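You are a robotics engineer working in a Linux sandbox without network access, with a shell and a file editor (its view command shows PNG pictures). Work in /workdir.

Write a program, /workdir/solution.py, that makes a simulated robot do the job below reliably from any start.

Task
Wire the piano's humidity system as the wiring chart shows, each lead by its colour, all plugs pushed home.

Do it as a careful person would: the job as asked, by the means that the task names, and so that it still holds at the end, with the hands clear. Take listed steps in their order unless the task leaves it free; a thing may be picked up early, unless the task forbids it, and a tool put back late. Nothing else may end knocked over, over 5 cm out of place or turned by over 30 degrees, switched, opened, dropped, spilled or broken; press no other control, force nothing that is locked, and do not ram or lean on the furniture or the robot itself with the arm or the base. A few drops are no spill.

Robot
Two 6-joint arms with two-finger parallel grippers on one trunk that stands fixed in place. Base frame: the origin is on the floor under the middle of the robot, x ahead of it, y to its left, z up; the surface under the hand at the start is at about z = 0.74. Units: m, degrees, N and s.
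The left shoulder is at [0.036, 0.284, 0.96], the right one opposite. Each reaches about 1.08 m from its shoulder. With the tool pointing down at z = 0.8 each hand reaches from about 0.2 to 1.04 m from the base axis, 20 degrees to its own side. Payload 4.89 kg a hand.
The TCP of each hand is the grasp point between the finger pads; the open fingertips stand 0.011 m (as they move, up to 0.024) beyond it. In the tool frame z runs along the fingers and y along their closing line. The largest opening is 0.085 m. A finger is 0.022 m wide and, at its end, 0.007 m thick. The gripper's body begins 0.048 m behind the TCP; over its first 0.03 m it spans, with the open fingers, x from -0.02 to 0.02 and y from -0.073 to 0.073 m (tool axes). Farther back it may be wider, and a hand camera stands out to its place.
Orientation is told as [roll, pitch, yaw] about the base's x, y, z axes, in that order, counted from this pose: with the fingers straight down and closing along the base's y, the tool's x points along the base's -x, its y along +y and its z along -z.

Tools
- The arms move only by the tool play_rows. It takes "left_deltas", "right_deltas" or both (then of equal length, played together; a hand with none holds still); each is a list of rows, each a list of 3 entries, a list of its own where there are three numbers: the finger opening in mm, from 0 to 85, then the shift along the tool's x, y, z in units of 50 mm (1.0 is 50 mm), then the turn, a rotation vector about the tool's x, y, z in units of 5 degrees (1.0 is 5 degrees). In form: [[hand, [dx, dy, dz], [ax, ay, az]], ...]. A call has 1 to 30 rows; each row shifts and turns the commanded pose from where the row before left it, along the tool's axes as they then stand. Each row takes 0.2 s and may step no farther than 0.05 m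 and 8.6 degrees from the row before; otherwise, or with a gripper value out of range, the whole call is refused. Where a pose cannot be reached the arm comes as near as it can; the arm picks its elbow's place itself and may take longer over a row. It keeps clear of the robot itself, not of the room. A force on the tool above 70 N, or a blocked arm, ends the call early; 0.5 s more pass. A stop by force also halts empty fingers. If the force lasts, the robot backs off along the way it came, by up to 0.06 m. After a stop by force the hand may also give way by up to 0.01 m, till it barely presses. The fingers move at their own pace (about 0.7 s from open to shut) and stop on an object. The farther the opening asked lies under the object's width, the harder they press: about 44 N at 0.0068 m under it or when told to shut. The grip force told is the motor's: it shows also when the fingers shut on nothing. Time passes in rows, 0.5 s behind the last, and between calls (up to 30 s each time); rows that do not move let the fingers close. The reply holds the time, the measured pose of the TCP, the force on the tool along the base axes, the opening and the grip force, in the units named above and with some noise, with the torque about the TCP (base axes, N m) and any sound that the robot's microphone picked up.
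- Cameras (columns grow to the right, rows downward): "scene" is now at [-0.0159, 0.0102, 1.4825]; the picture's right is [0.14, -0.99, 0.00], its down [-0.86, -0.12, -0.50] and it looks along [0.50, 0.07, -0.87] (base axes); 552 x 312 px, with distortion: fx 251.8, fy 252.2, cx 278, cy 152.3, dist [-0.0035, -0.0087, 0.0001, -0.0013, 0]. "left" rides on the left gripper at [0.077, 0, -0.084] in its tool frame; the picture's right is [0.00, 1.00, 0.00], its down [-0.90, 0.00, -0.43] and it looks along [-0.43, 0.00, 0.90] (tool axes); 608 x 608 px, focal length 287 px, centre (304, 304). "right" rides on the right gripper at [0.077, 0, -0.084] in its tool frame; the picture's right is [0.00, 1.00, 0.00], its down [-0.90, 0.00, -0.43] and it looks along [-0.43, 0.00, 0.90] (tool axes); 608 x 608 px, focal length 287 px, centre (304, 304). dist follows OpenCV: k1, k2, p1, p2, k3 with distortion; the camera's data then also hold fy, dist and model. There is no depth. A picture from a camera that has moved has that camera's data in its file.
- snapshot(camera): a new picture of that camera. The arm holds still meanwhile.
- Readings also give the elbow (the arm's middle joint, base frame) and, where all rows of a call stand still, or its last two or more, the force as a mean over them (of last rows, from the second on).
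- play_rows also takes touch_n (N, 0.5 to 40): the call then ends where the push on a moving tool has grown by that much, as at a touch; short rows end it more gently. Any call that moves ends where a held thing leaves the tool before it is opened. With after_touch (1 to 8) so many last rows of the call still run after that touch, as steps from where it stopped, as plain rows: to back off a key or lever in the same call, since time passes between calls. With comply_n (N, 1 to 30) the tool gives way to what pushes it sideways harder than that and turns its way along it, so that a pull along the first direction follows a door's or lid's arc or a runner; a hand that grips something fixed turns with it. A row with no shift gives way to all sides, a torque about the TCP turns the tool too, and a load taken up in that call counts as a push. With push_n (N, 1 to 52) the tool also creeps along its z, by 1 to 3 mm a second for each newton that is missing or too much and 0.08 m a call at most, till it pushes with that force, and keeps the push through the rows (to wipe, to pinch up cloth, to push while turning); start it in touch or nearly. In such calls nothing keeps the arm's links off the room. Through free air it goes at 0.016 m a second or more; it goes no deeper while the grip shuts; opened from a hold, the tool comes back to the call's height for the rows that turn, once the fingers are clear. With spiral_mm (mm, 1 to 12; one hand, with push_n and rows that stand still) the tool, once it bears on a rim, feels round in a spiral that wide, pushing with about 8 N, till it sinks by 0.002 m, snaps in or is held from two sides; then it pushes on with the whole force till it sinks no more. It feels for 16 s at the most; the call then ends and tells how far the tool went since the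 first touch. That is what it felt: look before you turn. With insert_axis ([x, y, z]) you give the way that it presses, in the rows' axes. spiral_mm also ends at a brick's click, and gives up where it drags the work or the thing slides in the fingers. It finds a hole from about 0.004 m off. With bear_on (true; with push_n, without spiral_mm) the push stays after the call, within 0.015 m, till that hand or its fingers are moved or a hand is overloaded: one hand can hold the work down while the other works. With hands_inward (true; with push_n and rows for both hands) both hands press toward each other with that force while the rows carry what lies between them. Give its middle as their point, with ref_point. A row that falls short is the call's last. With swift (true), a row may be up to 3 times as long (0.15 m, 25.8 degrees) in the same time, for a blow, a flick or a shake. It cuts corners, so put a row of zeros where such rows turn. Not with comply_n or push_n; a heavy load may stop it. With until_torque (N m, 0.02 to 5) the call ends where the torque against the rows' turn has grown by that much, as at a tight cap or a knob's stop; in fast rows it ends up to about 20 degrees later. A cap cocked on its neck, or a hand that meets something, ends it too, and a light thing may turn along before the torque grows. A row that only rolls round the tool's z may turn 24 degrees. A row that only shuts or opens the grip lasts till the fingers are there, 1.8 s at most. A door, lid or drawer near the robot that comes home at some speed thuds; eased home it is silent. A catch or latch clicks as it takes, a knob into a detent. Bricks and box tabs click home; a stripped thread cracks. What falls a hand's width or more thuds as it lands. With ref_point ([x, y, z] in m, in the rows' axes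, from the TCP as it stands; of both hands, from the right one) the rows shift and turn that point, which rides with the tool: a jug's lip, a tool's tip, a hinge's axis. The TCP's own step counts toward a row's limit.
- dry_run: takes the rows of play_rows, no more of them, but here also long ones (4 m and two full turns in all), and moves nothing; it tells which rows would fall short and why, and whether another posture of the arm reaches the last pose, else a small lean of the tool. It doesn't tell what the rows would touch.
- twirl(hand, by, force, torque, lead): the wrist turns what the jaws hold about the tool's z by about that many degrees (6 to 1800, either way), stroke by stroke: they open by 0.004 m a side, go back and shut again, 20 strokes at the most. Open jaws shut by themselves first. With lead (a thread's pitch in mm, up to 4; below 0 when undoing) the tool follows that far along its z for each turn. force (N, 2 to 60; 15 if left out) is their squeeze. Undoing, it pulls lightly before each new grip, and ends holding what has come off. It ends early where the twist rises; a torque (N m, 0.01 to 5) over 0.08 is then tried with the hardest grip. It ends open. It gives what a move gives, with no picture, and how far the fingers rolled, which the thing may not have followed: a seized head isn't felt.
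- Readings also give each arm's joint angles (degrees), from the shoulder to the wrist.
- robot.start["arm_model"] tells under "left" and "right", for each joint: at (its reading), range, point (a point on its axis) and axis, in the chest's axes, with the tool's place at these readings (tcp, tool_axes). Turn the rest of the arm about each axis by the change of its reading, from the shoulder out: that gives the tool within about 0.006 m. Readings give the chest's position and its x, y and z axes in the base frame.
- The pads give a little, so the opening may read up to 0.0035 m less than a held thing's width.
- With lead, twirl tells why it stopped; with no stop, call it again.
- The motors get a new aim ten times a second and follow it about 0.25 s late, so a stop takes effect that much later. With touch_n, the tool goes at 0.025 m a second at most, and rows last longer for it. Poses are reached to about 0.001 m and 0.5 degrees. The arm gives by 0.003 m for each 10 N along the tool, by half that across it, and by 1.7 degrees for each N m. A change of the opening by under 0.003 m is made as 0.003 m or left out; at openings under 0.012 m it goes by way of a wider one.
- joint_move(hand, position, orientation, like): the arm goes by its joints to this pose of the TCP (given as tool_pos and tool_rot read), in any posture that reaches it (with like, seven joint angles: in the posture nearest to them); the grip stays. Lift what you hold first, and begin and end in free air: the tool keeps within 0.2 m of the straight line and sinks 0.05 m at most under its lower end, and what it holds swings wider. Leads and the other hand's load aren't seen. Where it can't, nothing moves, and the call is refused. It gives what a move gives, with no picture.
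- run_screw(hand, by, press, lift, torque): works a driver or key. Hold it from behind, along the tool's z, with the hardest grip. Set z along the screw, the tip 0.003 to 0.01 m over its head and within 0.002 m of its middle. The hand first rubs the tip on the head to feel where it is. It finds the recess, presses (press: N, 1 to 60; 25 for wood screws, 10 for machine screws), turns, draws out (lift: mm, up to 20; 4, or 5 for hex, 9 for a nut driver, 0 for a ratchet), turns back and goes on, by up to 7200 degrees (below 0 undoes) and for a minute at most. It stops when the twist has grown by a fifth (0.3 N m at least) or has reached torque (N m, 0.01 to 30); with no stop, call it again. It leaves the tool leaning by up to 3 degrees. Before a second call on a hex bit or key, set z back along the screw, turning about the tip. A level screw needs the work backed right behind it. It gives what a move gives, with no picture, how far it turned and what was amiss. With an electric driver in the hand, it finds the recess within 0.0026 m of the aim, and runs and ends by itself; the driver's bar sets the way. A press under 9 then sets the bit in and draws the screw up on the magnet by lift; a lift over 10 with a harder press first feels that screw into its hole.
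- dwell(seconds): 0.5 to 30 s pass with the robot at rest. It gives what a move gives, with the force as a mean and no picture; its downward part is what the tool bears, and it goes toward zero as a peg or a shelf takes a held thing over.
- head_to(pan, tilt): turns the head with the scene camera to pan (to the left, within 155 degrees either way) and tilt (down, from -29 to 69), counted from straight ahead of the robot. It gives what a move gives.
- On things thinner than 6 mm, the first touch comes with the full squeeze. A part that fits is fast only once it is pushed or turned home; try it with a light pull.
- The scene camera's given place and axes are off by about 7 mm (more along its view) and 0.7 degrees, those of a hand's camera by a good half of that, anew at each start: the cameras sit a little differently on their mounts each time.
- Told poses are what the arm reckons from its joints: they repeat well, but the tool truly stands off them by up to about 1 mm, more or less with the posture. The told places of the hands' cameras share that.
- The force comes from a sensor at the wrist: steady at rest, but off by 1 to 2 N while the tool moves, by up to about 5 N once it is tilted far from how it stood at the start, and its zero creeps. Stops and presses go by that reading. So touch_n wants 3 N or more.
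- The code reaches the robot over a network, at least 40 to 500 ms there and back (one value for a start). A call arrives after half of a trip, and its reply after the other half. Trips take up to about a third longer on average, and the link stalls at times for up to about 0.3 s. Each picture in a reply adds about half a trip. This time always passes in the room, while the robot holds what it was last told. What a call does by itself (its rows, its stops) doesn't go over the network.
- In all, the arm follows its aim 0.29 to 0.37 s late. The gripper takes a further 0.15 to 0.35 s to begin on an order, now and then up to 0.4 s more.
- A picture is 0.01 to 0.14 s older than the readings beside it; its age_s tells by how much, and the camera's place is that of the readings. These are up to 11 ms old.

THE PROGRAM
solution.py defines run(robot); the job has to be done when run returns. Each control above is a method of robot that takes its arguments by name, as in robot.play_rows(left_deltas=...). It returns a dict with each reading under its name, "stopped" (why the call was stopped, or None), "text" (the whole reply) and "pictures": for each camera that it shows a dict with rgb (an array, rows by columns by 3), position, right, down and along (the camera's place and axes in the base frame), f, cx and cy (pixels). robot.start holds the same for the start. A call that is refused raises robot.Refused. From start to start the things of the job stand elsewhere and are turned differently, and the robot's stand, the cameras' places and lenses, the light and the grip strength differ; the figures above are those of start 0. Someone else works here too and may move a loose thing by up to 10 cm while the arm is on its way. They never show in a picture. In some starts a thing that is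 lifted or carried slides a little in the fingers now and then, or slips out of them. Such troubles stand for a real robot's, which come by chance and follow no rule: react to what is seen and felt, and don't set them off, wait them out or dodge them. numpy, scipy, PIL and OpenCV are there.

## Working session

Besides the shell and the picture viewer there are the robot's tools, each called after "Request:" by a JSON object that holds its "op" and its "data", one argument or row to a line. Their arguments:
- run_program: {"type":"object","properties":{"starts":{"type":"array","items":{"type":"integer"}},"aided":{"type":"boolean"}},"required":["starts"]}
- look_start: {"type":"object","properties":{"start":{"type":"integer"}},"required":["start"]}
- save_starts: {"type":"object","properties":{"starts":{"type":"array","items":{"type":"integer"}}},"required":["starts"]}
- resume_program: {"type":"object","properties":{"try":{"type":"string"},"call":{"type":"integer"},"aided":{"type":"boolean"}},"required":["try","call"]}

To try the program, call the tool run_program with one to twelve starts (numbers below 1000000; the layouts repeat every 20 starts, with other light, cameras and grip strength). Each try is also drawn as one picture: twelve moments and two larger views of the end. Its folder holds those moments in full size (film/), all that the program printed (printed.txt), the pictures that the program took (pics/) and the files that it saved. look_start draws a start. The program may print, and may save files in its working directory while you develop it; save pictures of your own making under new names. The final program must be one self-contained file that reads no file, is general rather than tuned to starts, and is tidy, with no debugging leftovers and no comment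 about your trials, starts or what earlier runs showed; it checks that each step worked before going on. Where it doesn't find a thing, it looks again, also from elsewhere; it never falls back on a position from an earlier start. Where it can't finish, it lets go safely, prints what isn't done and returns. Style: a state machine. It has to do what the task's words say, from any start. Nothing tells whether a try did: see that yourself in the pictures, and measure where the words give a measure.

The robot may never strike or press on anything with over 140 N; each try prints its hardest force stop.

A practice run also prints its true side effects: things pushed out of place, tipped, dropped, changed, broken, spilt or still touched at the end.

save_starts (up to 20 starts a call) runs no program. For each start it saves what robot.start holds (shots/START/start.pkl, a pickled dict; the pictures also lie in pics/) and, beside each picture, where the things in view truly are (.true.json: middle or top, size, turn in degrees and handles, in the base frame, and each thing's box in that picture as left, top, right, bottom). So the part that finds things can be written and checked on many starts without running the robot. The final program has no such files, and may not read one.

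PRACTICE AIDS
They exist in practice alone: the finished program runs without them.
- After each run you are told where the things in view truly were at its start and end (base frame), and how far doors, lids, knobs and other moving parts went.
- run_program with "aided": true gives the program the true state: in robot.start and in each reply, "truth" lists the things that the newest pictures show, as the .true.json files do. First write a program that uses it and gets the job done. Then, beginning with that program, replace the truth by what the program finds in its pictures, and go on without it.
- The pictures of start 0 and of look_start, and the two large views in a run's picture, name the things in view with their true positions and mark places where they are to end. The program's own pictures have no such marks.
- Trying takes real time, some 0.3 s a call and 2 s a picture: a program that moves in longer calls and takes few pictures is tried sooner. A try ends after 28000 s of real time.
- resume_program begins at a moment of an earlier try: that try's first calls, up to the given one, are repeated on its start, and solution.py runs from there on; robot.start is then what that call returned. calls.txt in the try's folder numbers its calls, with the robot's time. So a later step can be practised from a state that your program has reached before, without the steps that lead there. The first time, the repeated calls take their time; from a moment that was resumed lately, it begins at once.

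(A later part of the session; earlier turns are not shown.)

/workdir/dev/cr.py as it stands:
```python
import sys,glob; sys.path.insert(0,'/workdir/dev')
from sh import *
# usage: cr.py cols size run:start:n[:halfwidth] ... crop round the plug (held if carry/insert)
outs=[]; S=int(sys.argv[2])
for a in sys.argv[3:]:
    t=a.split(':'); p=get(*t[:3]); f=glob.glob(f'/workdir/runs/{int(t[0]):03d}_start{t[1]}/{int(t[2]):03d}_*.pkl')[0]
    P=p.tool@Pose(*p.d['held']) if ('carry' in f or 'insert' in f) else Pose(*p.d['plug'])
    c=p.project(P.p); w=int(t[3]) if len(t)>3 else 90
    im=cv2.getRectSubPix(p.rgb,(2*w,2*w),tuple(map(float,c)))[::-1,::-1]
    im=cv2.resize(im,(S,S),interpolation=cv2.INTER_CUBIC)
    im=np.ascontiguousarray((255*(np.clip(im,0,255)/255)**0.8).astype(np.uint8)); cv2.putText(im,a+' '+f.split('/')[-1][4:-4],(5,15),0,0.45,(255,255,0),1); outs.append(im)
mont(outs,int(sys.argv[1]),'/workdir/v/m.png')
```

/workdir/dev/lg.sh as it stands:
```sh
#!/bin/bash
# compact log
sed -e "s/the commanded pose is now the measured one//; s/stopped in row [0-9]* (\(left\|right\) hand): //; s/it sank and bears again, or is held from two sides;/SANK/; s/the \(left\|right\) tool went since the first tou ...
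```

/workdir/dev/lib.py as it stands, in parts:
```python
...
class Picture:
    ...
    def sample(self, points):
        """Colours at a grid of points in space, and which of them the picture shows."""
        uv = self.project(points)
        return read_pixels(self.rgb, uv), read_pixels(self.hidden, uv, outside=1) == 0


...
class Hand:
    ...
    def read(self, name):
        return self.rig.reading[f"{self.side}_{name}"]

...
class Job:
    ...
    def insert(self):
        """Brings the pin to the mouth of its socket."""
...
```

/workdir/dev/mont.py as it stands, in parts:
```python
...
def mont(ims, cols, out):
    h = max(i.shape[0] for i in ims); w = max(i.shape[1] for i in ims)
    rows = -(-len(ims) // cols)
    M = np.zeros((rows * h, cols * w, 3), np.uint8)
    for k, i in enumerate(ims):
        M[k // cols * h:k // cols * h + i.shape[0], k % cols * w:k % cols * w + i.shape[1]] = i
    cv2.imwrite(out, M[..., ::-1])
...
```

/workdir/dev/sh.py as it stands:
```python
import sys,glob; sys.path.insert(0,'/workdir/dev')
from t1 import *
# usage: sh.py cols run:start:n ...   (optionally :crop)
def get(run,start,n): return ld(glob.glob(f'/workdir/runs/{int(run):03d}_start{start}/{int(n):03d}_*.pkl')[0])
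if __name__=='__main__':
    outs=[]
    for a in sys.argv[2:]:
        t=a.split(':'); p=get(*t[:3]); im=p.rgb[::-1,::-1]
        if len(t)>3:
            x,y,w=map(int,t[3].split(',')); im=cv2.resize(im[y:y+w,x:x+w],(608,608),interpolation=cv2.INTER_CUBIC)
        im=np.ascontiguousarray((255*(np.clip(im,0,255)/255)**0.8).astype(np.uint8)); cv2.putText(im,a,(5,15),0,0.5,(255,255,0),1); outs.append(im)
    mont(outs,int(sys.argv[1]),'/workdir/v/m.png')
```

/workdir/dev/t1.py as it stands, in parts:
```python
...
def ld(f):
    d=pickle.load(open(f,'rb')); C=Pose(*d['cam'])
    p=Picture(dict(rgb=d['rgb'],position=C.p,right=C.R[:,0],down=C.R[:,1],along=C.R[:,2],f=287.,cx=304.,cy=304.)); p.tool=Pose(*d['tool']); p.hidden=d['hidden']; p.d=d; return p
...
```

Request:
{"op": "run_program", "data": {
  "starts": [2,6,8,9,10,12,13,14,17,19],
  "aided": true
}}

```text
start 2: the program ran to its end; ended at 1625 s after 762 calls; force stops 0; side effects: none; picture: runs/014_start2/film.png
truly, at the start (base frame, m): black lead middle [0.449, 0.037, 0.743]; black plug middle [0.443, 0.251, 0.747], turned 0.0 degrees; black plug middle [0.476, -0.174, 0.747], turned -165.0 degrees; red lead middle [0.509, 0.054, 0.743]; red plug middle [0.477, 0.265, 0.747], turned 9.0 degrees; red plug middle [0.544, -0.157, 0.747], turned -171.0 degrees; white lead middle [0.354, -0.008, 0.743]; white plug middle [0.354, 0.208, 0.747], turned 0.0 degrees; white plug middle [0.353, -0.223, 0.747], turned 180.0 degrees; yellow lead middle [0.538, -0.066, 0.743]; yellow plug middle [0.556, 0.149, 0.747], turned -5.0 degrees; yellow plug middle [0.52, -0.282, 0.747], turned 175.0 degrees; blue lead middle [0.436, -0.106, 0.743]; blue plug middle [0.426, 0.108, 0.747],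 turned 3.0 degrees; blue plug middle [0.447, -0.319, 0.747], turned -177.0 degrees; felt buffer middle [0.662, 0.35, 0.749], turned -90.0 degrees
truly, at the end (base frame, m): black lead middle [0.493, 0.124, 0.764]; black plug middle [0.57, -0.012, 0.782], turned -93.0 degrees; black plug middle [0.57, 0.23, 0.782], turned -89.0 degrees; red lead middle [0.479, 0.083, 0.756]; red plug middle [0.502, 0.255, 0.747], turned 137.0 degrees; red plug middle [0.57, -0.076, 0.782], turned 85.0 degrees; white lead middle [0.397, 0.042, 0.758]; white plug middle [0.408, 0.115, 0.75], turned -20.0 degrees; white plug middle [0.572, 0.019, 0.782], turned -88.0 degrees; yellow lead middle [0.493, -0.109, 0.757]; yellow plug middle [0.573, -0.109, 0.782], turned -89.0 degrees; yellow plug middle [0.573, -0.177, 0.782], turned -89.0 degrees; blue lead middle [0.475, -0.165, 0.761]; blue plug middle [0.57, -0.044, 0.783], turned -91.0 degrees; blue plug middle [0.57, -0.287, 0.782], turned -90.0 degrees; polish bottle middle [0.375, -0.57, 0.799], turned -90.0 degrees
filled 9 rounds 51 fails {'reach:red:ends': 2, 'shift:red:ends': 1, 'shift:black:ends': 1, 'reach:black:ends': 1, 'inspect:red:None': 2, 'push:white:body': 12, 'reach:white:body': 2, 'shift:white:cord': 1, 'inspect:white:None': 1, 'reach:white:ends': 4}

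start 6: the program ran to its end; ended at 845 s after 383 calls; force stops 0; side effects: none; picture: runs/014_start6/film.png
truly, at the start (base frame, m): black lead middle [0.469, 0.047, 0.743]; black plug middle [0.45, 0.26, 0.747], turned 6.0 degrees; black plug middle [0.484, -0.166, 0.747], turned -175.0 degrees; red lead middle [0.498, -0.085, 0.743]; red plug middle [0.497, 0.129, 0.747], turned 1.0 degrees; red plug middle [0.493, -0.299, 0.747], turned 178.0 degrees; white lead middle [0.29, -0.048, 0.743]; white plug middle [0.283, 0.167, 0.747], turned 2.0 degrees; white plug middle [0.296, -0.264, 0.747], turned -178.0 degrees; yellow lead middle [0.473, -0.076, 0.745]; yellow plug middle [0.515, 0.135, 0.747], turned -16.0 degrees; yellow plug middle [0.463, -0.291, 0.747], turned -180.0 degrees; blue lead middle [0.364, 0.033, 0.743]; blue plug middle [0.356, 0.247, 0.747], turned 2.0 degrees; blue plug middle [0.372, -0.181, 0.747], turned -178.0 degrees; felt buffer middle [0.612, 0.35, 0.749], turned -90.0 degrees
truly, at the end (base frame, m): black lead middle [0.426, 0.108, 0.76]; black plug middle [0.521, 0.23, 0.782], turned -90.0 degrees; black plug middle [0.521, -0.013, 0.782], turned -90.0 degrees; red lead middle [0.427, 0.031, 0.761]; red plug middle [0.52, 0.158, 0.782], turned 90.0 degrees; red plug middle [0.52, -0.077, 0.782], turned 90.0 degrees; white lead middle [0.409, 0.051, 0.762]; white plug middle [0.522, 0.089, 0.782], turned -90.0 degrees; white plug middle [0.522, 0.019, 0.782], turned -90.0 degrees; yellow lead middle [0.444, -0.083, 0.777]; yellow plug middle [0.523, -0.109, 0.782], turned -91.0 degrees; yellow plug middle [0.523, -0.177, 0.782], turned -90.0 degrees; blue lead middle [0.425, -0.158, 0.759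]; blue plug middle [0.52, -0.045, 0.781], turned -90.0 degrees; blue plug middle [0.52, -0.286, 0.782], turned -93.0 degrees; polish bottle middle [0.325, -0.57, 0.799], turned -90.0 degrees
filled 10 rounds 24 fails {'reach:yellow:ends': 2, 'shift:blue:ends': 1, 'reach:blue:body': 1, 'reach:white:ends': 1, 'shift:white:ends': 1}

start 8: the program ran to its end; ended at 561 s after 273 calls; force stops 0; side effects: none; picture: runs/014_start8/film.png
truly, at the start (base frame, m): black lead middle [0.379, 0.192, 0.743]; black plug middle [0.352, 0.404, 0.747], turned 7.0 degrees; black plug middle [0.405, -0.021, 0.747], turned -173.0 degrees; red lead middle [0.465, 0.148, 0.743]; red plug middle [0.467, 0.362, 0.747], turned 0.0 degrees; red plug middle [0.465, -0.066, 0.747], turned 180.0 degrees; white lead middle [0.339, 0.082, 0.743]; white plug middle [0.33, 0.297, 0.747], turned 3.0 degrees; white plug middle [0.349, -0.133, 0.747], turned -177.0 degrees; yellow lead middle [0.532, 0.161, 0.743]; yellow plug middle [0.519, 0.377, 0.747], turned 3.0 degrees; yellow plug middle [0.545, -0.054, 0.747], turned -177.0 degrees; blue lead middle [0.43, 0.069, 0.743]; blue plug middle [0.441, 0.282, 0.747], turned -3.0 degrees; blue plug middle [0.42, -0.145, 0.747], turned 177.0 degrees; felt buffer middle [0.662, 0.5, 0.749], turned -90.0 degrees
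truly, at the end (base frame, m): black lead middle [0.476, 0.258, 0.764]; black plug middle [0.571, 0.38, 0.782], turned 89.0 degrees; black plug middle [0.571, 0.137, 0.782], turned -88.0 degrees; red lead middle [0.474, 0.186, 0.759]; red plug middle [0.571, 0.308, 0.782], turned -90.0 degrees; red plug middle [0.57, 0.073, 0.782], turned -90.0 degrees; white lead middle [0.46, 0.209, 0.762]; white plug middle [0.572, 0.239, 0.782], turned -90.0 degrees; white plug middle [0.573, 0.169, 0.782], turned -90.0 degrees; yellow lead middle [0.471, 0.042, 0.76]; yellow plug middle [0.573, 0.041, 0.782], turned -91.0 degrees; yellow plug middle [0.573, -0.027, 0.782], turned -90.0 degrees; blue lead middle [0.474, -0.017, 0.763]; blue plug middle [0.571, 0.105, 0.782], turned -90.0 degrees; blue plug middle [0.571, -0.137, 0.781], turned -90.0 degrees; key brush middle [0.375, -0.585, 0.77], turned -70.0 degrees
filled 10 rounds 15 fails {}

start 9: the program ran to its end; ended at 574 s after 274 calls; force stops 0; side effects: none; picture: runs/014_start9/film.png
truly, at the start (base frame, m): black lead middle [0.447, 0.054, 0.743]; black plug middle [0.446, 0.267, 0.747], turned 0.0 degrees; black plug middle [0.445, -0.16, 0.747], turned 180.0 degrees; red lead middle [0.518, 0.068, 0.743]; red plug middle [0.514, 0.281, 0.747], turned 1.0 degrees; red plug middle [0.523, -0.146, 0.747], turned -179.0 degrees; white lead middle [0.39, 0.103, 0.743]; white plug middle [0.392, 0.319, 0.747], turned -1.0 degrees; white plug middle [0.387, -0.112, 0.747], turned 179.0 degrees; yellow lead middle [0.553, 0.066, 0.743]; yellow plug middle [0.546, 0.282, 0.747], turned 2.0 degrees; yellow plug middle [0.559, -0.15, 0.747], turned -178.0 degrees; blue lead middle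 [0.589, 0.096, 0.743]; blue plug middle [0.588, 0.31, 0.747], turned 0.0 degrees; blue plug middle [0.59, -0.117, 0.747], turned -180.0 degrees; key cleaner bottle middle [0.5, -0.47, 0.788], turned -90.0 degrees
truly, at the end (base frame, m): black lead middle [0.525, 0.209, 0.76]; black plug middle [0.62, 0.087, 0.782], turned -90.0 degrees; red lead middle [0.526, 0.134, 0.759]; red plug middle [0.621, 0.023, 0.783], turned -91.0 degrees; white lead middle [0.51, 0.158, 0.761]; white plug middle [0.622, 0.189, 0.782], turned -90.0 degrees; white plug middle [0.622, 0.119, 0.782], turned -90.0 degrees; yellow lead middle [0.517, -0.017, 0.761]; yellow plug middle [0.623, -0.009, 0.782], turned -90.0 degrees; yellow plug middle [0.623, -0.077, 0.782], turned -90.0 degrees; blue lead middle [0.525, -0.059, 0.763]; blue plug middle [0.619, 0.055, 0.782], turned -89.0 degrees; blue plug middle [0.621, -0.187, 0.782], turned -90.0 degrees; key brush middle [0.425, -0.635, 0.77], turned -70.0 degrees; polish bottle middle [0.425, -0.47, 0.799], turned -90.0 degrees; brass paste tin middle [0.425, -0.545, 0.761], turned -90.0 degrees
filled 10 rounds 15 fails {'reach:blue:ends': 1}

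start 10: the program ran to its end; ended at 522 s after 251 calls; force stops 0; side effects: none; picture: runs/014_start10/film.png
truly, at the start (base frame, m): black lead middle [0.371, -0.006, 0.743]; black plug middle [0.384, 0.207, 0.747], turned -5.0 degrees; black plug middle [0.378, -0.219, 0.747], turned -172.0 degrees; red lead middle [0.436, 0.004, 0.743]; red plug middle [0.438, 0.218, 0.747], turned 0.0 degrees; red plug middle [0.435, -0.209, 0.747], turned 180.0 degrees; white lead middle [0.299, -0.065, 0.743]; white plug middle [0.296, 0.15, 0.747], turned 1.0 degrees; white plug middle [0.301, -0.281, 0.747], turned -179.0 degrees; yellow lead middle [0.49, -0.065, 0.743]; yellow plug middle [0.496, 0.151, 0.747], turned -1.0 degrees; yellow plug middle [0.485, -0.281, 0.747], turned 179.0 degrees; blue lead middle [0.341, -0.115, 0.743]; blue plug middle [0.359, 0.097, 0.747], turned -12.0 degrees; blue plug middle [0.334, -0.328, 0.747], turned 176.0 degrees; wiring chart middle [0.834, -0.029, 0.873], turned -85.0 degrees
truly, at the end (base frame, m): black lead middle [0.423, 0.058, 0.767]; black plug middle [0.521, 0.18, 0.782], turned -90.0 degrees; black plug middle [0.52, -0.063, 0.783], turned -91.0 degrees; red lead middle [0.425, -0.014, 0.76]; red plug middle [0.521, 0.108, 0.782], turned -90.0 degrees; red plug middle [0.521, -0.127, 0.782], turned -90.0 degrees; white lead middle [0.41, 0.006, 0.761]; white plug middle [0.522, 0.039, 0.782], turned -90.0 degrees; white plug middle [0.522, -0.031, 0.782], turned -91.0 degrees; yellow lead middle [0.42, -0.16, 0.76]; yellow plug middle [0.523, -0.159, 0.782], turned -90.0 degrees; yellow plug middle [0.523, -0.227, 0.782], turned -90.0 degrees; blue lead middle [0.424, -0.218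, 0.764]; blue plug middle [0.521, -0.095, 0.782], turned -90.0 degrees; blue plug middle [0.521, -0.337, 0.782], turned -90.0 degrees; polish bottle middle [0.325, -0.62, 0.799], turned -90.0 degrees
filled 10 rounds 14 fails {'inspect:black:None': 1}

start 12: the program ran to its end; ended at 588 s after 286 calls; force stops 0; side effects: none; picture: runs/014_start12/film.png
truly, at the start (base frame, m): black lead middle [0.381, 0.132, 0.743]; black plug middle [0.382, 0.346, 0.747], turned 0.0 degrees; black plug middle [0.378, -0.081, 0.747], turned 180.0 degrees; red lead middle [0.548, -0.016, 0.743]; red plug middle [0.539, 0.198, 0.747], turned 3.0 degrees; red plug middle [0.56, -0.229, 0.747], turned -177.0 degrees; white lead middle [0.337, 0.091, 0.743]; white plug middle [0.342, 0.306, 0.747], turned -1.0 degrees; white plug middle [0.331, -0.125, 0.747], turned 179.0 degrees; yellow lead middle [0.526, 0.117, 0.743]; yellow plug middle [0.512, 0.333, 0.747], turned 4.0 degrees; yellow plug middle [0.541, -0.098, 0.747], turned -176.0 degrees; blue lead middle [0.447, -0.019, 0.743]; blue plug middle [0.414, 0.193, 0.747], turned 9.0 degrees; blue plug middle [0.479, -0.23, 0.747], turned -171.0 degrees; felt buffer middle [0.662, 0.45, 0.749], turned -90.0 degrees
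truly, at the end (base frame, m): black lead middle [0.475, 0.208, 0.762]; black plug middle [0.571, 0.33, 0.782], turned -90.0 degrees; black plug middle [0.571, 0.087, 0.782], turned -90.0 degrees; red lead middle [0.475, 0.136, 0.757]; red plug middle [0.571, 0.023, 0.782], turned -90.0 degrees; white lead middle [0.46, 0.159, 0.762]; white plug middle [0.573, 0.189, 0.782], turned -90.0 degrees; white plug middle [0.572, 0.119, 0.782], turned -90.0 degrees; yellow lead middle [0.46, -0.035, 0.762]; yellow plug middle [0.573, -0.009, 0.782], turned -90.0 degrees; yellow plug middle [0.573, -0.077, 0.782], turned -90.0 degrees; blue lead middle [0.475, -0.066, 0.762]; blue plug middle [0.571, 0.055, 0.782], turned -90.0 degrees; blue plug middle [0.57, -0.187, 0.782], turned -90.0 degrees; key brush middle [0.375, -0.635, 0.77], turned -70.0 degrees; polish bottle middle [0.375, -0.47, 0.799], turned -90.0 degrees
filled 10 rounds 16 fails {'reach:red:ends': 1}

start 13: the program ran to its end; ended at 618 s after 290 calls; force stops 0; side effects: none; picture: runs/014_start13/film.png
truly, at the start (base frame, m): black lead middle [0.33, -0.056, 0.743]; black plug middle [0.318, 0.158, 0.747], turned 3.0 degrees; black plug middle [0.34, -0.269, 0.747], turned -177.0 degrees; red lead middle [0.438, 0.021, 0.744]; red plug middle [0.42, 0.232, 0.747], turned 0.0 degrees; red plug middle [0.511, -0.175, 0.747], turned -146.0 degrees; white lead middle [0.314, -0.15, 0.743]; white plug middle [0.314, 0.065, 0.747], turned 0.0 degrees; white plug middle [0.314, -0.366, 0.747], turned -180.0 degrees; yellow lead middle [0.481, -0.084, 0.743]; yellow plug middle [0.502, 0.13, 0.747], turned -6.0 degrees; yellow plug middle [0.5, -0.296, 0.747], turned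 -163.0 degrees; blue lead middle [0.425, -0.176, 0.743]; blue plug middle [0.387, 0.034, 0.747], turned 10.0 degrees; blue plug middle [0.464, -0.386, 0.747], turned -167.0 degrees; felt buffer middle [0.612, 0.3, 0.749], turned -90.0 degrees
truly, at the end (base frame, m): black lead middle [0.425, 0.06, 0.761]; black plug middle [0.52, 0.18, 0.782], turned -90.0 degrees; black plug middle [0.521, -0.063, 0.782], turned -90.0 degrees; red lead middle [0.425, -0.018, 0.76]; red plug middle [0.521, 0.108, 0.782], turned -89.0 degrees; red plug middle [0.521, -0.127, 0.781], turned -86.0 degrees; white lead middle [0.409, 0.008, 0.761]; white plug middle [0.522, 0.039, 0.781], turned -90.0 degrees; white plug middle [0.522, -0.031, 0.782], turned -90.0 degrees; yellow lead middle [0.418, -0.172, 0.759]; yellow plug middle [0.522, -0.159, 0.782], turned -90.0 degrees; yellow plug middle [0.522, -0.227, 0.782], turned -90.0 degrees; blue lead middle [0.424, -0.216, 0.764]; blue plug middle [0.52, -0.095, 0.781], turned -91.0 degrees; blue plug middle [0.521, -0.337, 0.783], turned -90.0 degrees; polish bottle middle [0.325, -0.62, 0.799], turned -90.0 degrees
filled 10 rounds 16 fails {'reach:red:ends': 1, 'shift:black:ends': 1}

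start 14: the program ran to its end; ended at 525 s after 273 calls; force stops 0; side effects: none; picture: runs/014_start14/film.png
truly, at the start (base frame, m): black lead middle [0.462, 0.159, 0.744]; black plug middle [0.517, 0.364, 0.747], turned -18.0 degrees; black plug middle [0.441, -0.052, 0.747], turned -177.0 degrees; red lead middle [0.482, 0.134, 0.743]; red plug middle [0.447, 0.343, 0.747], turned 0.0 degrees; red plug middle [0.524, -0.074, 0.747], turned -175.0 degrees; white lead middle [0.398, 0.053, 0.743]; white plug middle [0.403, 0.268, 0.747], turned -2.0 degrees; white plug middle [0.392, -0.162, 0.747], turned 178.0 degrees; yellow lead middle [0.568, 0.036, 0.743]; yellow plug middle [0.546, 0.251, 0.747], turned 6.0 degrees; yellow plug middle [0.59, -0.179, 0.747], turned -174.0 degrees; blue lead middle [0.483, -0.036, 0.744]; blue plug middle [0.61, 0.116, 0.747], turned -63.0 degrees; blue plug middle [0.44, -0.239, 0.747], turned 174.0 degrees; felt buffer middle [0.712, 0.45, 0.749], turned -90.0 degrees
truly, at the end (base frame, m): black lead middle [0.525, 0.209, 0.761]; black plug middle [0.621, 0.33, 0.782], turned -89.0 degrees; black plug middle [0.621, 0.087, 0.782], turned -91.0 degrees; red lead middle [0.525, 0.135, 0.761]; red plug middle [0.621, 0.258, 0.782], turned -90.0 degrees; red plug middle [0.621, 0.023, 0.782], turned -90.0 degrees; white lead middle [0.509, 0.158, 0.762]; white plug middle [0.622, 0.189, 0.782], turned -90.0 degrees; white plug middle [0.622, 0.119, 0.782], turned -90.0 degrees; yellow lead middle [0.521, -0.011, 0.762]; yellow plug middle [0.623, -0.009, 0.782], turned -90.0 degrees; yellow plug middle [0.623, -0.077, 0.782], turned -90.0 degrees; blue lead middle [0.525, -0.059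, 0.763]; blue plug middle [0.621, 0.055, 0.782], turned -90.0 degrees; blue plug middle [0.619, -0.186, 0.782], turned -92.0 degrees; key brush middle [0.425, -0.635, 0.77], turned -70.0 degrees
filled 10 rounds 15 fails {'reach:yellow:ends': 1}

start 17: the program ran to its end; ended at 488 s after 252 calls; force stops 0; side effects: none; picture: runs/014_start17/film.png
truly, at the start (base frame, m): black lead middle [0.384, -0.09, 0.743]; black plug middle [0.372, 0.123, 0.747], turned 3.0 degrees; black plug middle [0.394, -0.304, 0.747], turned -177.0 degrees; red lead middle [0.504, -0.118, 0.744]; red plug middle [0.475, 0.092, 0.747], turned -1.0 degrees; red plug middle [0.547, -0.326, 0.747], turned -175.0 degrees; white lead middle [0.332, -0.046, 0.743]; white plug middle [0.334, 0.17, 0.747], turned 0.0 degrees; white plug middle [0.33, -0.261, 0.747], turned 180.0 degrees; yellow lead middle [0.516, 0.014, 0.744]; yellow plug middle [0.518, 0.228, 0.747], turned -4.0 degrees; yellow plug middle [0.466, -0.186, 0.751], turned 143.0 degrees; blue lead middle [0.506, -0.073, 0.744]; blue plug middle [0.568, 0.131, 0.747], turned -13.0 degrees; blue plug middle [0.455, -0.279, 0.747], turned 174.0 degrees; felt buffer middle [0.662, 0.35, 0.749], turned -90.0 degrees
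truly, at the end (base frame, m): black lead middle [0.475, 0.108, 0.762]; black plug middle [0.571, 0.23, 0.782], turned -90.0 degrees; black plug middle [0.57, -0.013, 0.783], turned -91.0 degrees; red lead middle [0.483, 0.024, 0.763]; red plug middle [0.569, 0.158, 0.783], turned -90.0 degrees; red plug middle [0.571, -0.077, 0.782], turned -90.0 degrees; white lead middle [0.458, 0.058, 0.762]; white plug middle [0.571, 0.089, 0.782], turned -90.0 degrees; white plug middle [0.571, 0.019, 0.781], turned -90.0 degrees; yellow lead middle [0.495, -0.09, 0.767]; yellow plug middle [0.572, -0.109, 0.783], turned -88.0 degrees; yellow plug middle [0.573, -0.177, 0.782], turned -90.0 degrees; blue lead middle [0.48, -0.161, 0.759]; blue plug middle [0.57, -0.045, 0.782], turned -90.0 degrees; blue plug middle [0.571, -0.287, 0.782], turned -90.0 degrees; polish bottle middle [0.375, -0.57, 0.799], turned -90.0 degrees
filled 10 rounds 14 fails {'reach:yellow:ends': 1, 'push:white:body': 1}

start 19: the program ran to its end; ended at 648 s after 303 calls; force stops 0; side effects: none; picture: runs/014_start19/film.png
truly, at the start (base frame, m): black lead middle [0.375, 0.14, 0.743]; black plug middle [0.417, 0.349, 0.747], turned -10.0 degrees; black plug middle [0.352, -0.07, 0.747], turned -177.0 degrees; red lead middle [0.415, 0.073, 0.743]; red plug middle [0.42, 0.287, 0.747], turned -2.0 degrees; red plug middle [0.414, -0.14, 0.747], turned -179.0 degrees; white lead middle [0.31, -0.015, 0.743]; white plug middle [0.288, 0.199, 0.747], turned 6.0 degrees; white plug middle [0.332, -0.23, 0.747], turned -174.0 degrees; yellow lead middle [0.474, 0.118, 0.743]; yellow plug middle [0.496, 0.333, 0.747], turned -6.0 degrees; yellow plug middle [0.452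, -0.097, 0.747], turned 174.0 degrees; blue lead middle [0.386, 0.004, 0.744]; blue plug middle [0.367, 0.216, 0.747], turned -2.0 degrees; blue plug middle [0.41, -0.209, 0.747], turned -174.0 degrees; wiring chart middle [0.809, 0.026, 0.873], turned -89.0 degrees
truly, at the end (base frame, m): black lead middle [0.44, 0.184, 0.762]; black plug middle [0.521, 0.329, 0.781], turned -88.0 degrees; black plug middle [0.52, 0.087, 0.782], turned -90.0 degrees; red lead middle [0.427, 0.13, 0.758]; red plug middle [0.521, 0.257, 0.781], turned -89.0 degrees; red plug middle [0.521, 0.023, 0.782], turned -90.0 degrees; white lead middle [0.41, 0.158, 0.762]; white plug middle [0.522, 0.189, 0.782], turned -90.0 degrees; white plug middle [0.522, 0.119, 0.783], turned -90.0 degrees; yellow lead middle [0.42, -0.009, 0.76]; yellow plug middle [0.523, -0.009, 0.782], turned -91.0 degrees; yellow plug middle [0.523, -0.077, 0.782], turned -90.0 degrees; blue lead middle [0.438, -0.041, 0.761]; blue plug middle [0.52, 0.055, 0.782], turned -82.0 degrees; blue plug middle [0.52, -0.187, 0.782], turned -87.0 degrees; key brush middle [0.325, -0.635, 0.77], turned -70.0 degrees
filled 10 rounds 18 fails {'shift:black:cord': 1, 'reach:red:cord': 2, 'reach:red:body': 1, 'reach:red:ends': 1}
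```

```bash
cd /workdir; dev/lg.sh runs/014_start2/log.txt 140 | grep -v -E 'socket|insert =>|fit #|=> CARRY|=> INSERT' | sed -e 's/the force on the tool changed by as much as was asked.*got"/TOUCH/; s/ c[0-9]* #/ #/; s/ cost .* low/ low/' | head -120
```

```text
[3s #0] find_board => CALIBRATE 
[30s #8] calibrate => SURVEY 
[34s #9] survey => INSPECT yellow -> SENSOR (-65.0 -237.0 7.0 y-96 p-0.0)
[38s #10] inspect => REACH right body op26 low 1.5
[61s #13] push => LET_GO  gap -0.9 w13.9 F [-0.9 -0.1 -3.1] at [ -19. -132.   65.]
[67s #14] survey => INSPECT yellow -> 5 (-29.0 190.0 7.0 y90 p-0.0)
[77s #15] inspect => REACH left ends op40 low 9.0
[85s #16] reach => SHIFT left ends op40 low 8.5 w26.1 off [ 0.1 -0.1  0.6] F [-0.2 -0.1  0.9]
[92s #16] shift => LET_GO  w26.1 F [ 0.1  0.6 -0.9] at [-121.  150.   34.]
[98s #17] survey => INSPECT yellow -> 5 (-109.0 153.0 7.0 y120 p-0.0)
[102s #18] inspect => REACH left body op26 low 4.0
[136s #21] push => LET_GO  gap -0.3 w13.6 F [-2.   2.6 -0.7] at [-19. -65.  65.]
[142s #22] survey => INSPECT red -> 4 (-59.0 -117.0 7.0 y-72 p-0.0)
[152s #23] inspect => REACH right body op26 low 1.5
[174s #26] push => LET_GO  gap -0.8 w13.9 F [-0.7 -3.3 -3. ] at [-19. -31.  66.]
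[180s #27] survey => INSPECT red -> HEATER (-122.0 315.0 7.0 y78 p-0.0)
[188s #28] inspect => REACH left ends op40 low 9.0
   FAIL in reach line 1043 red ends
[196s #29] reach => LET_GO left ends op40 low 8.4 w0.0 off [1.9 0.6 2.8] F [2.1 2.1 7.6]
[204s #30] survey => INSPECT red -> HEATER (-126.0 307.0 7.0 y78 p-0.0)
[208s #31] inspect => REACH left ends op40 low 10.0
[216s #32] reach => SHIFT left ends op40 low 9.3 w26.1 off [ 0.6 -0.3  1.5] F [-1.1  0.1  4.7]
   ! 217.6 ["the force on the tool changed by as much as was asked; the commanded pose now lies on the row's line, as far along as the tool 
   FAIL in shift line 1062 red ends
[218s #32] shift => LET_GO  w0.0 F [0.5 0.2 0. ] at [-127.  306.   37.]
[224s #33] survey => INSPECT red -> HEATER (-126.0 298.0 7.0 y78 p-0.0)
[229s #34] inspect => REACH left cord op18 low 0.0
[238s #35] reach => SHIFT left cord op18 low 0.0 w3.5 off [-0.4  0.2 -0.3] F [-0.3  0.1 -0.1]
[242s #35] shift => LET_GO  w3.5 F [ 0.6  0.5 -0.2] at [-118.  187.   26.]
[250s #36] survey => INSPECT red -> HEATER (-103.0 259.0 7.0 y72 p-0.0)
[254s #37] inspect => REACH left cord op18 low 0.0
[264s #38] reach => SHIFT left cord op18 low 0.0 w3.2 off [ 0.2  0.1 -0.1] F [ 0.4  0.2 -1.7]
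[268s #38] shift => LET_GO  w3.2 F [-0.1  0.4 -1.3] at [-105.  161.   29.]
[276s #39] survey => INSPECT red -> HEATER (-97.0 215.0 7.0 y66 p-0.0)
[280s #40] inspect => REACH left ends op40 low 11.3
   FAIL in reach line 1043 red ends
[288s #41] reach => LET_GO left ends op40 low 10.8 w0.0 off [1.3 0.1 3.8] F [1.  0.2 9.8]
[295s #42] survey => INSPECT black -> POWER (-122.0 216.0 7.0 y90 p-0.0)
[299s #43] inspect => REACH left ends op40 low 9.0
[307s #44] reach => SHIFT left ends op40 low 8.2 w25.5 off [ 0.6 -0.2  1.4] F [-0.7  1.6  3.6]
   ! 308.7 ["the force on the tool changed by as much as was asked; the commanded pose now lies on the row's line, as far along as the tool 
   FAIL in shift line 1062 black ends
[309s #44] shift => LET_GO  w0.0 F [-0.5  1.2  0.4] at [-127.  219.   37.]
[315s #45] survey => INSPECT black -> POWER (-122.0 214.0 7.0 y90 p-0.0)
[319s #46] inspect => REACH left ends op40 low 4.9
   FAIL in reach line 1043 black ends
[328s #47] reach => LET_GO left ends op40 low 4.4 w0.0 off [-0.3  0.5  1. ] F [-0.9  2.2  2.1]
[335s #48] survey => INSPECT black -> POWER (-115.0 206.0 7.0 y90 p-0.0)
[339s #49] inspect => REACH left cord op18 low 0.0
[349s #50] reach => SHIFT left cord op18 low 0.0 w3.5 off [ 0.7  0.4 -0.2] F [0.3 0.1 0.3]
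[354s #50] shift => LET_GO  w3.2 F [0.4 0.2 0.6] at [-88.  79.  27.]
[362s #51] survey => INSPECT black -> 2 (-83.0 149.0 7.0 y84 p-0.0)
[365s #52] inspect => REACH left body op22 low 2.2
[389s #55] push => LET_GO  gap 0.2 w13.6 F [-0.4  0.4 -3.3] at [-20.  32.  63.]
[395s #56] survey => INSPECT black -> POWER (-83.0 -251.0 7.0 y-54 p-0.0)
[404s #57] inspect => REACH right body op26 low 2.4
[448s #60] push => LET_GO  gap -0.2 w13.6 F [-1.6 -1.   0.6] at [-19. 275.  63.]
[455s #61] survey => INSPECT blue -> HUMIDIFIER (-137.0 -278.0 7.0 y-84 p-0.0)
[459s #62] inspect => REACH right body op26 low 2.4
[482s #65] push => LET_GO  gap -0.6 w13.9 F [ 0.8 -3.8  1.9] at [ -21. -242.   62.]
[488s #66] survey => INSPECT blue -> 3 (-158.0 121.0 7.0 y84 p-0.0)
[497s #67] inspect => REACH left ends op40 low 8.9
[506s #68] reach => SHIFT left ends op40 low 8.6 w26.1 off [ 0.7 -0.5  1.1] F [ 0.3  0.6 -0.1]
[511s #68] shift => LET_GO  w26.1 F [-0.1  0.7 -1.3] at [-201.  100.   35.]
[517s #69] survey => INSPECT blue -> 3 (-195.0 99.0 7.0 y90 p-0.0)
[520s #70] inspect => REACH left body op26 low 2.4
[550s #73] push => LET_GO  gap -0.8 w13.9 F [-0.   0.9 -0.1] at [-19.  -0.  62.]
[555s #74] survey => INSPECT white -> LIGHTS (-230.0 255.0 7.0 y90 p-0.0)
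[559s #75] inspect => REACH left body op26 low 2.4
[584s #78] push => LET_GO  gap -1.4 w15.9 F [ 0.4  0.9 -3.6] at [-19. 134.  63.]
[589s #79] survey => INSPECT white -> 1 (-233.0 -184.0 7.0 y-96 p-0.0)
[598s #80] inspect => REACH right body op26 low 2.4
[636s #83] push => LET_GO  gap -1.2 w15.9 F [-0.9 -1.7  2.9] at [-19.  64.  63.]
[641s #84] survey => INSPECT red -> HEATER (-40.0 138.0 7.0 y6 p-0.0)
   FAIL in inspect line 1014 red None
[650s #85] inspect => SURVEY 
[656s #87] survey => INSPECT red -> HEATER (-38.0 -63.0 7.0 y-12 p-0.0)
   FAIL in inspect line 1014 red None
[675s #89] inspect => SURVEY 
[690s #92] survey => INSPECT red -> HEATER (-29.0 141.0 7.0 y12 p-0.0)
[698s #93] inspect => REACH left cord op18 low 0.0
[707s #94] reach => SHIFT left cord op18 low 0.0 w2.9 off [0.3 0.2 0.5] F [ 0.5  0.  -0.5]
[712s #94] shift => LET_GO  w3.2 F [ 0.4 -0.4 -0.4] at [-203.  155.   28.]
[718s #95] survey => INSPECT red -> HEATER (-85.0 132.0 7.0 y-12 p-0.0)
[722s #96] inspect => REACH left body op26 low 2.4
[748s #99] push => LET_GO  gap -0.2 w13.9 F [-0.4  0.1 -4.4] at [-20. 203.  62.]
[751s #99] survey => VERIFY red -> HEATER (-84.2 131.5 6.6 y-15 p-0.5)
   ! 754.6 ['heard: pop'] (([ 0.2,  0. , -0.8]), 0.0264)
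   check POWER (1.6 0.5 -0.3 y0 p0.1) [0.9, 0.73, 0.71]
   check HEATER (-0.2 0.8 -0.2 y-1 p-0.1) [1.0, 1.0, 0.63]
   check LIGHTS None [0.02, 0.0, 0.0]
   check 1 (0.8 0.8 0.1 y-1 p1.0) [0.69, 0.69, 0.36]
   check 2 (0.6 0.3 -0.3 y-1 p-0.7) [1.0, 1.0, 0.5]
   check 3 (0.4 0.3 -0.1 y-0 p-0.4) [1.0, 1.0, 0.65]
   check 4 (0.1 0.5 -0.3 y-1 p-1.3) [1.0, 1.0, 0.56]
   check 5 (0.6 -0.2 0.6 y1 p0.6) [1.0, 1.0, 0.48]
   check SENSOR (0.4 0.0 0.7 y1 p0.5) [1.0, 1.0, 0.5]
   check HUMIDIFIER (-0.1 0.2 0.0 y-0 p-0.5) [1.0, 1.0, 0.63]
[774s #105] verify => SURVEY 
[778s #106] survey => INSPECT white -> LIGHTS (-59.0 184.0 7.0 y24 p-0.0)
[786s #107] inspect => REACH left body op26 low 2.5
   ! 812.2 ["the force on the tool changed by as much as was asked; the commanded pose now lies on the row's line, as far along as the tool 
   FAIL in push line 1112 white body
[814s #110] push => LET_GO  gap 5.4 w13.9 F [ 0.1  0.3 -0.5] at [-23. 135.  65.]
[818s #110] survey => VERIFY white -> LIGHTS (-61.5 180.4 11.1 y19 p0.9)
   check LIGHTS None [0.12, 0.06, 0.0]
[822s #112] verify => SURVEY 
[824s #113] survey => INSPECT white -> LIGHTS (-31.0 145.0 7.0 y12 p-0.0)
[827s #114] inspect => REACH left body op26 low 1.5
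   FAIL in reach line 1034 white body
[833s #115] reach => LET_GO left body op26 low 1.5 w26.1 off [ 0.3 -0.7 21.5] F [-0.1  1.1 -1.7]
[837s #116] survey => INSPECT white -> LIGHTS (-28.0 146.0 7.0 y12 p-0.0)
[840s #117] inspect => REACH left body op26 low 2.4
   ! 863.6 ["the force on the tool changed by as much as was asked; the commanded pose now lies on the row's line, as far along as the tool 
   FAIL in push line 1110 white body
[867s #120] push => PUT_BACK  gap 27.5 w15.9 F [ 0.5  0.6 -0.7] at [-49. 134.  64.]
[876s #120] put_back => LET_GO 
[882s #121] survey => INSPECT white -> LIGHTS (-30.0 148.0 7.0 y18 p-0.0)
[885s #122] inspect => REACH left cord op18 low 0.0
[894s #123] reach => SHIFT left cord op18 low 0.0 w2.9 off [ 0.  -0.3 -0.4] F [ 0.2 -0.4 -1.3]
```

```bash
cd /workdir; python - <<'EOF'
import glob,re,collections
C=collections.Counter()
for f in glob.glob('runs/014_*/log.txt'):
    L=open(f).read().split('\n')
    for i,l in enumerate(L):
        m=re.search(r'reach => (\w+) \w+ (\w+) op',l)
        if m:
            nxt=' '.join(L[i+1:i+4]); C[m[2],m[1], 'shiftfail' if m[1]=='SHIFT' and 'FAIL in shift' in nxt else '']+=1
for k in sorted(C): print(k,C[k])
EOF
python dev/cr.py 4 330 14:2:28:60 14:2:29 14:2:41 14:2:44 14:2:96:150 14:2:98:200 14:2:99:200 14:2:107:70 14:2:108 14:2:109:80 14:2:118 14:2:119:80
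```

```text
('body', 'CARRY', '') 112
('body', 'LET_GO', '') 4
('cord', 'LET_GO', '') 2
('cord', 'SHIFT', '') 20
('cord', 'SHIFT', 'shiftfail') 2
('ends', 'LET_GO', '') 16
('ends', 'SHIFT', '') 20
('ends', 'SHIFT', 'shiftfail') 5
```

View /workdir/v/m.png

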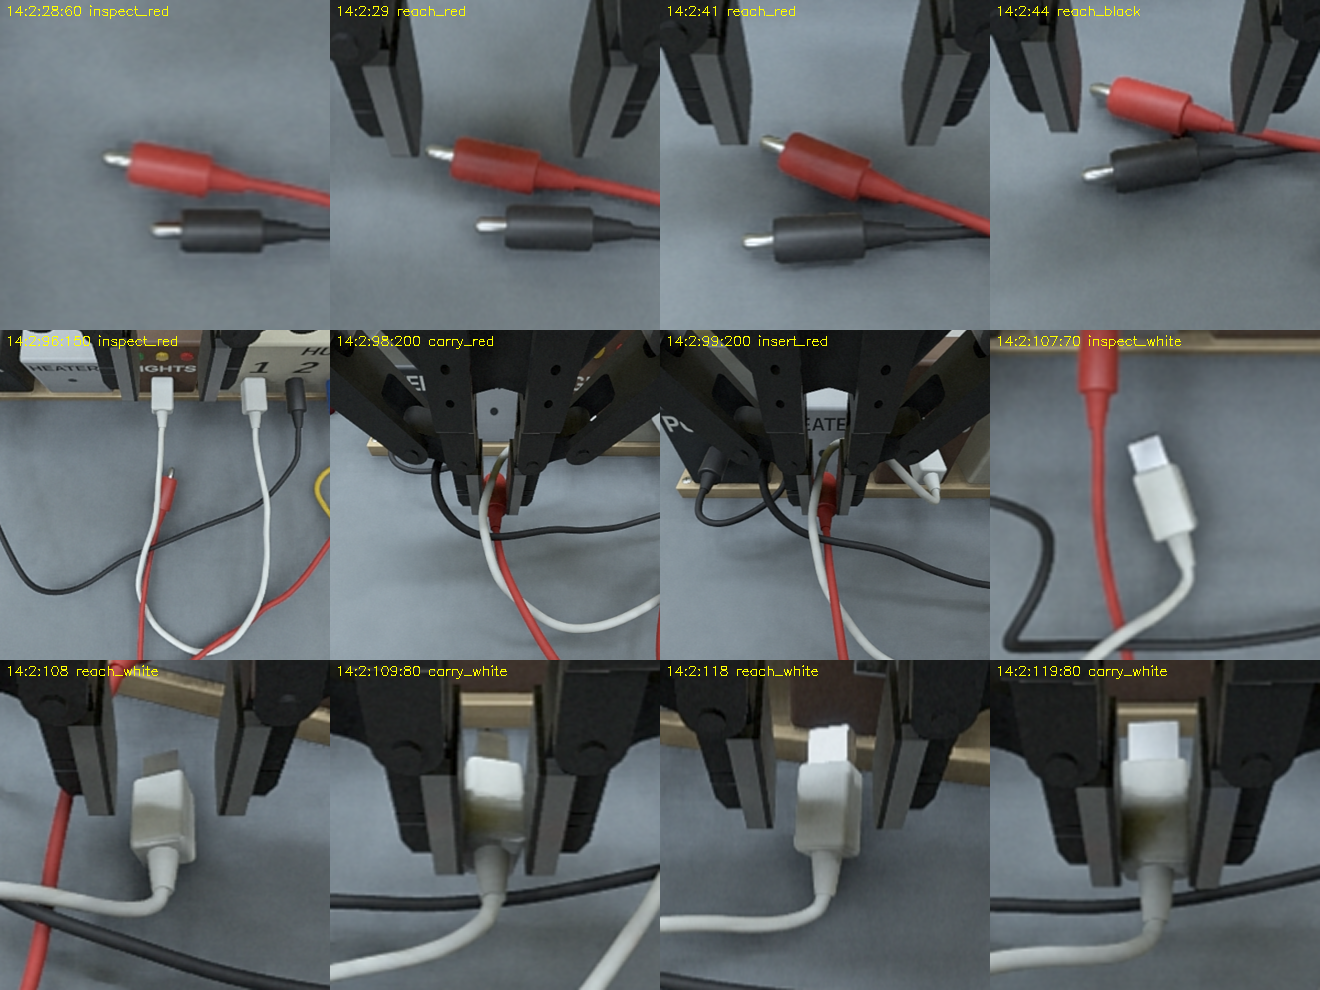

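```bash
cd /workdir; cat > dev/tv.py <<'EOF'
import sys,glob; sys.path.insert(0,'/workdir/dev')
from sh import *
# usage: tv.py cols scale run:start:n|last|all ... rectified top views
outs=[]; S=float(sys.argv[2])
def one(f):
    p=ld(f); x,y=np.meshgrid(np.arange(0.01,-0.275,-0.001/S),np.arange(0.37,-0.35,-0.001/S),indexing='ij')
    im,_=p.sample(np.stack([x,y,x*0+.007],-1)); im=np.ascontiguousarray((255*(np.clip(im,0,255)/255)**0.8).astype(np.uint8))
    cv2.putText(im,f.split('runs/')[1][:-4],(3,im.shape[0]-5),0,0.42,(255,255,0),1); outs.append(im)
for a in sys.argv[3:]:
    r,s,n=a.split(':'); D=f'/workdir/runs/{int(r):03d}_start{s}/'
    if n=='all': [one(f) for f in sorted(glob.glob(D+'*survey*.pkl'))]
    elif n=='last': one(sorted(glob.glob(D+'*survey*.pkl'))[-1])
    elif n=='end': one(sorted(glob.glob(D+'*verify*.pkl'))[-3])
    else: one(glob.glob(D+f'{int(n):03d}_*.pkl')[0])
mont(outs,int(sys.argv[1]),'/workdir/v/m.png')
EOF
python dev/tv.py 3 0.62 14:19:all 14:19:end
```

```text
(no output)
```

View /workdir/v/m.png

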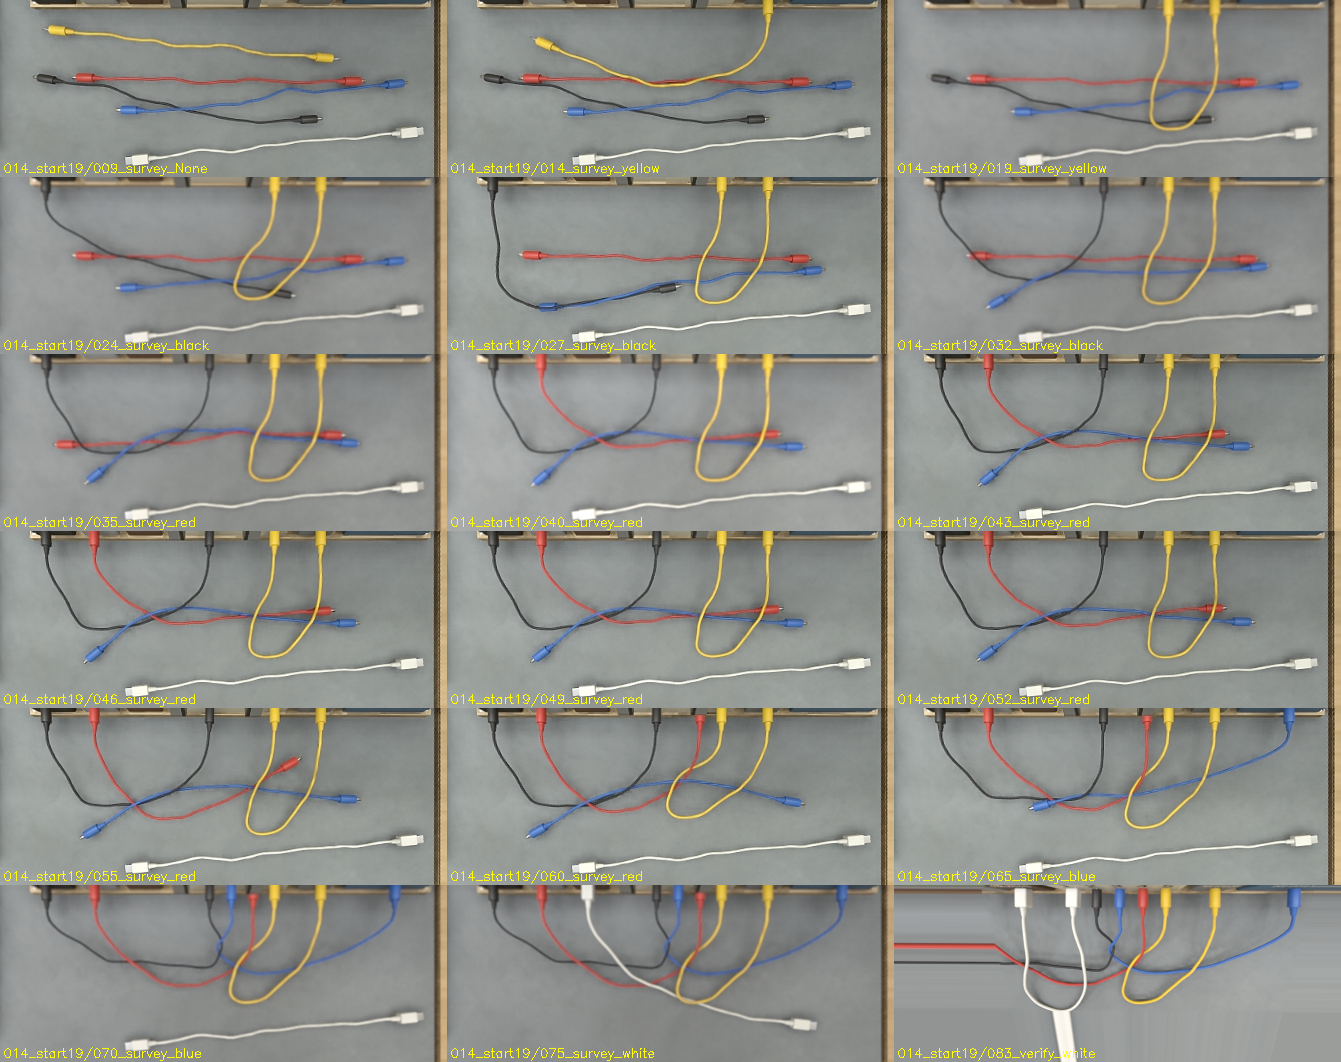

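```bash
cd /workdir; dev/lg.sh runs/014_start2/log.txt 120 | awk '/#121/{p=1} p' | grep -E 'push =>|reach =>|socket|check' | sed -e 's/ c[0-9]* #/ #/; s/ cost .* low/ low/; s/ off.*//' | cut -c1-90 | head -44; dev/lg.sh runs/014_start17/log.txt 150 | grep -B8 -A12 "FAIL in push" | grep -v "^   !"; grep -h -B1 "carry =>" runs/014_*/log.txt | grep "fit #" | python -c "
import sys,re,numpy as np
A=np.array([[float(x) for x in re.search(r'q([\d.]+) d \((\S+) (\S+) (\S+) y(\S+) p(\S+)\)',l).groups()] for l in sys.stdin]); print(len(A)); print(A[(abs(A[:,1:4]).max(1)>1.5)|(abs(A[:,5])>3)|(A[:,0]<.3)])"
```

```text
[894s #123] reach => SHIFT left cord op18 low 0.0 w2.9
[924s #128] reach => SHIFT left cord op18 low 0.0 w2.9
[949s #131] reach => SHIFT left ends op40 low 11.1 w26.1
[973s #134] reach => LET_GO left body op26 low 7.7 w14.5
[990s #137] reach => LET_GO left ends op40 low 9.1 w40.0
[1008s #140] reach => CARRY left body op26 low 6.2 w15.7
   socket None
[1024s #142] push => PUT_BACK  gap 27.8 w15.1 F [-0.   0.5 -1.1] at [-49. 133.  64.]
[1049s #145] reach => LET_GO left ends op40 low 11.4 w40.0
[1068s #148] reach => CARRY left body op26 low 6.8 w15.7
   socket [ 0.   0.3 -0.2]
[1085s #150] push => PUT_BACK  gap 27.2 w15.1 F [-0.   0.3 -0.9] at [-48. 133.  63.]
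[1112s #153] reach => SHIFT left ends op40 low 15.0 w26.1
[1142s #156] reach => CARRY left body op26 low 7.8 w16.5
   socket [ 0.   0.2 -0.1]
[1163s #158] push => PUT_BACK  gap 27.0 w15.1 F [-0.5  0.4 -0.8] at [-49. 133.  63.]
[1196s #161] reach => CARRY left body op26 low 8.3 w15.9
   socket None
[1216s #163] push => PUT_BACK  gap 29.0 w14.8 F [-1.2  0.3 -1.2] at [-53. 133.  64.]
[1247s #166] reach => SHIFT left cord op18 low 0.0 w2.9
[1273s #169] reach => CARRY left body op26 low 6.5 w14.8
   socket None
[1293s #171] push => PUT_BACK  gap 26.8 w13.9 F [-1.1  0.3 -1.2] at [-52. 134.  62.]
[1325s #174] reach => CARRY left body op26 low 6.1 w15.1
   socket [ 0.  -1.8 -0.3]
[1345s #176] push => PUT_BACK  gap 27.4 w14.5 F [-0.5  0.7 -1.7] at [-47. 132.  63.]
[1378s #179] reach => CARRY left body op26 low 6.6 w14.8
   socket None
[1398s #181] push => PUT_BACK  gap 27.1 w14.5 F [-1.1  0.5 -1.4] at [-48. 134.  62.]
[1430s #184] reach => CARRY left body op26 low 4.9 w15.9
   socket None
[1449s #186] push => PUT_BACK  gap 29.3 w14.8 F [-0.6  0.8 -1.5] at [-52. 134.  65.]
[1478s #189] reach => LET_GO left ends op40 low 8.4 w40.3
[1494s #192] reach => LET_GO left ends op40 low 8.7 w40.3
[1511s #195] reach => SHIFT left cord op18 low 0.0 w2.9
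[1535s #198] reach => CARRY left body op26 low 5.7 w14.8
   socket None
[1554s #200] push => PUT_BACK  gap 27.2 w13.9 F [-0.5  1.4 -1.8] at [-48. 133.  62.]
[1586s #203] reach => CARRY left body op22 low 5.5 w15.7
   socket None
[1605s #205] push => PUT_BACK  gap 26.7 w14.5 F [-1.   0.9 -1.7] at [-46. 134.  63.]
[406s c217 #61] inspect => REACH right body op26 cost 0.00 cov False low 2.4
   fit #62 (-247.5 -183.2 6.1 y-106 p-0.9) q1.00 d (-0.5 -0.3 -0.8 y0 p-0.9)
[415s c221 #62] reach => CARRY right body op26 cost 0.00 cov False low 1.5 w16.0 off [ 0.7 -0.4  0.2] F [-0.5 -0.7  0.6]
   fit #63 (-92.4 63.3 42.6 y-0 p1.3) q0.56 d (0.8 0.1 -0.2 y-0 p1.2)
[432s c223 #63] carry => INSERT  w16.0 F [ 0.  -0.3  0. ] at [-100.   63.   64.]
   socket [ 0.   0.6 -0.5]
[435s c226 #64] insert => PUSH 
   FAIL in push line 1112 white body
[440s c228 #64] push => LET_GO  gap 0.8 w16.0 F [2.3 0.3 0.2] at [-21.  65.  62.]
[443s c230 #64] survey => VERIFY white -> 1 (-247.5 -183.2 6.1 y-106 p-0.9)
   check 1 (-0.9 0.5 -1.5 y-0 p-1.5) [0.69, 0.69, 0.69]
[460s c236 #66] verify => SURVEY 
[460s c236 #66] survey => VERIFY white -> 1 (-247.5 -183.2 6.1 y-106 p-0.9)
   check POWER (1.9 0.2 -0.2 y0 p0.7) [0.89, 0.84, 0.62]
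   check HEATER (-0.4 -0.1 0.2 y1 p1.7) [1.0, 1.0, 0.54]
   check LIGHTS (-0.0 -0.1 -0.3 y-0 p-0.4) [0.96, 0.96, 0.65]
   check 1 (-0.9 0.4 -1.3 y-1 p-1.9) [0.65, 0.65, 0.65]
   check 2 (0.3 0.1 -0.5 y-0 p0.9) [0.98, 0.98, 0.69]
   check 3 (-0.2 0.3 -0.5 y-1 p0.0) [1.0, 1.0, 0.66]
   check 4 (0.5 -0.0 -0.5 y0 p-0.3) [1.0, 1.0, 0.54]
112
[[ 0.47  2.   -0.1   1.2   0.    1.  ]
 [ 1.    1.6  -0.   -0.3   0.    2.6 ]
 [ 0.68 -2.1  -0.2  -1.3  -0.   -0.8 ]
 [ 0.71  1.7   0.9   1.6  -1.    0.1 ]]
```

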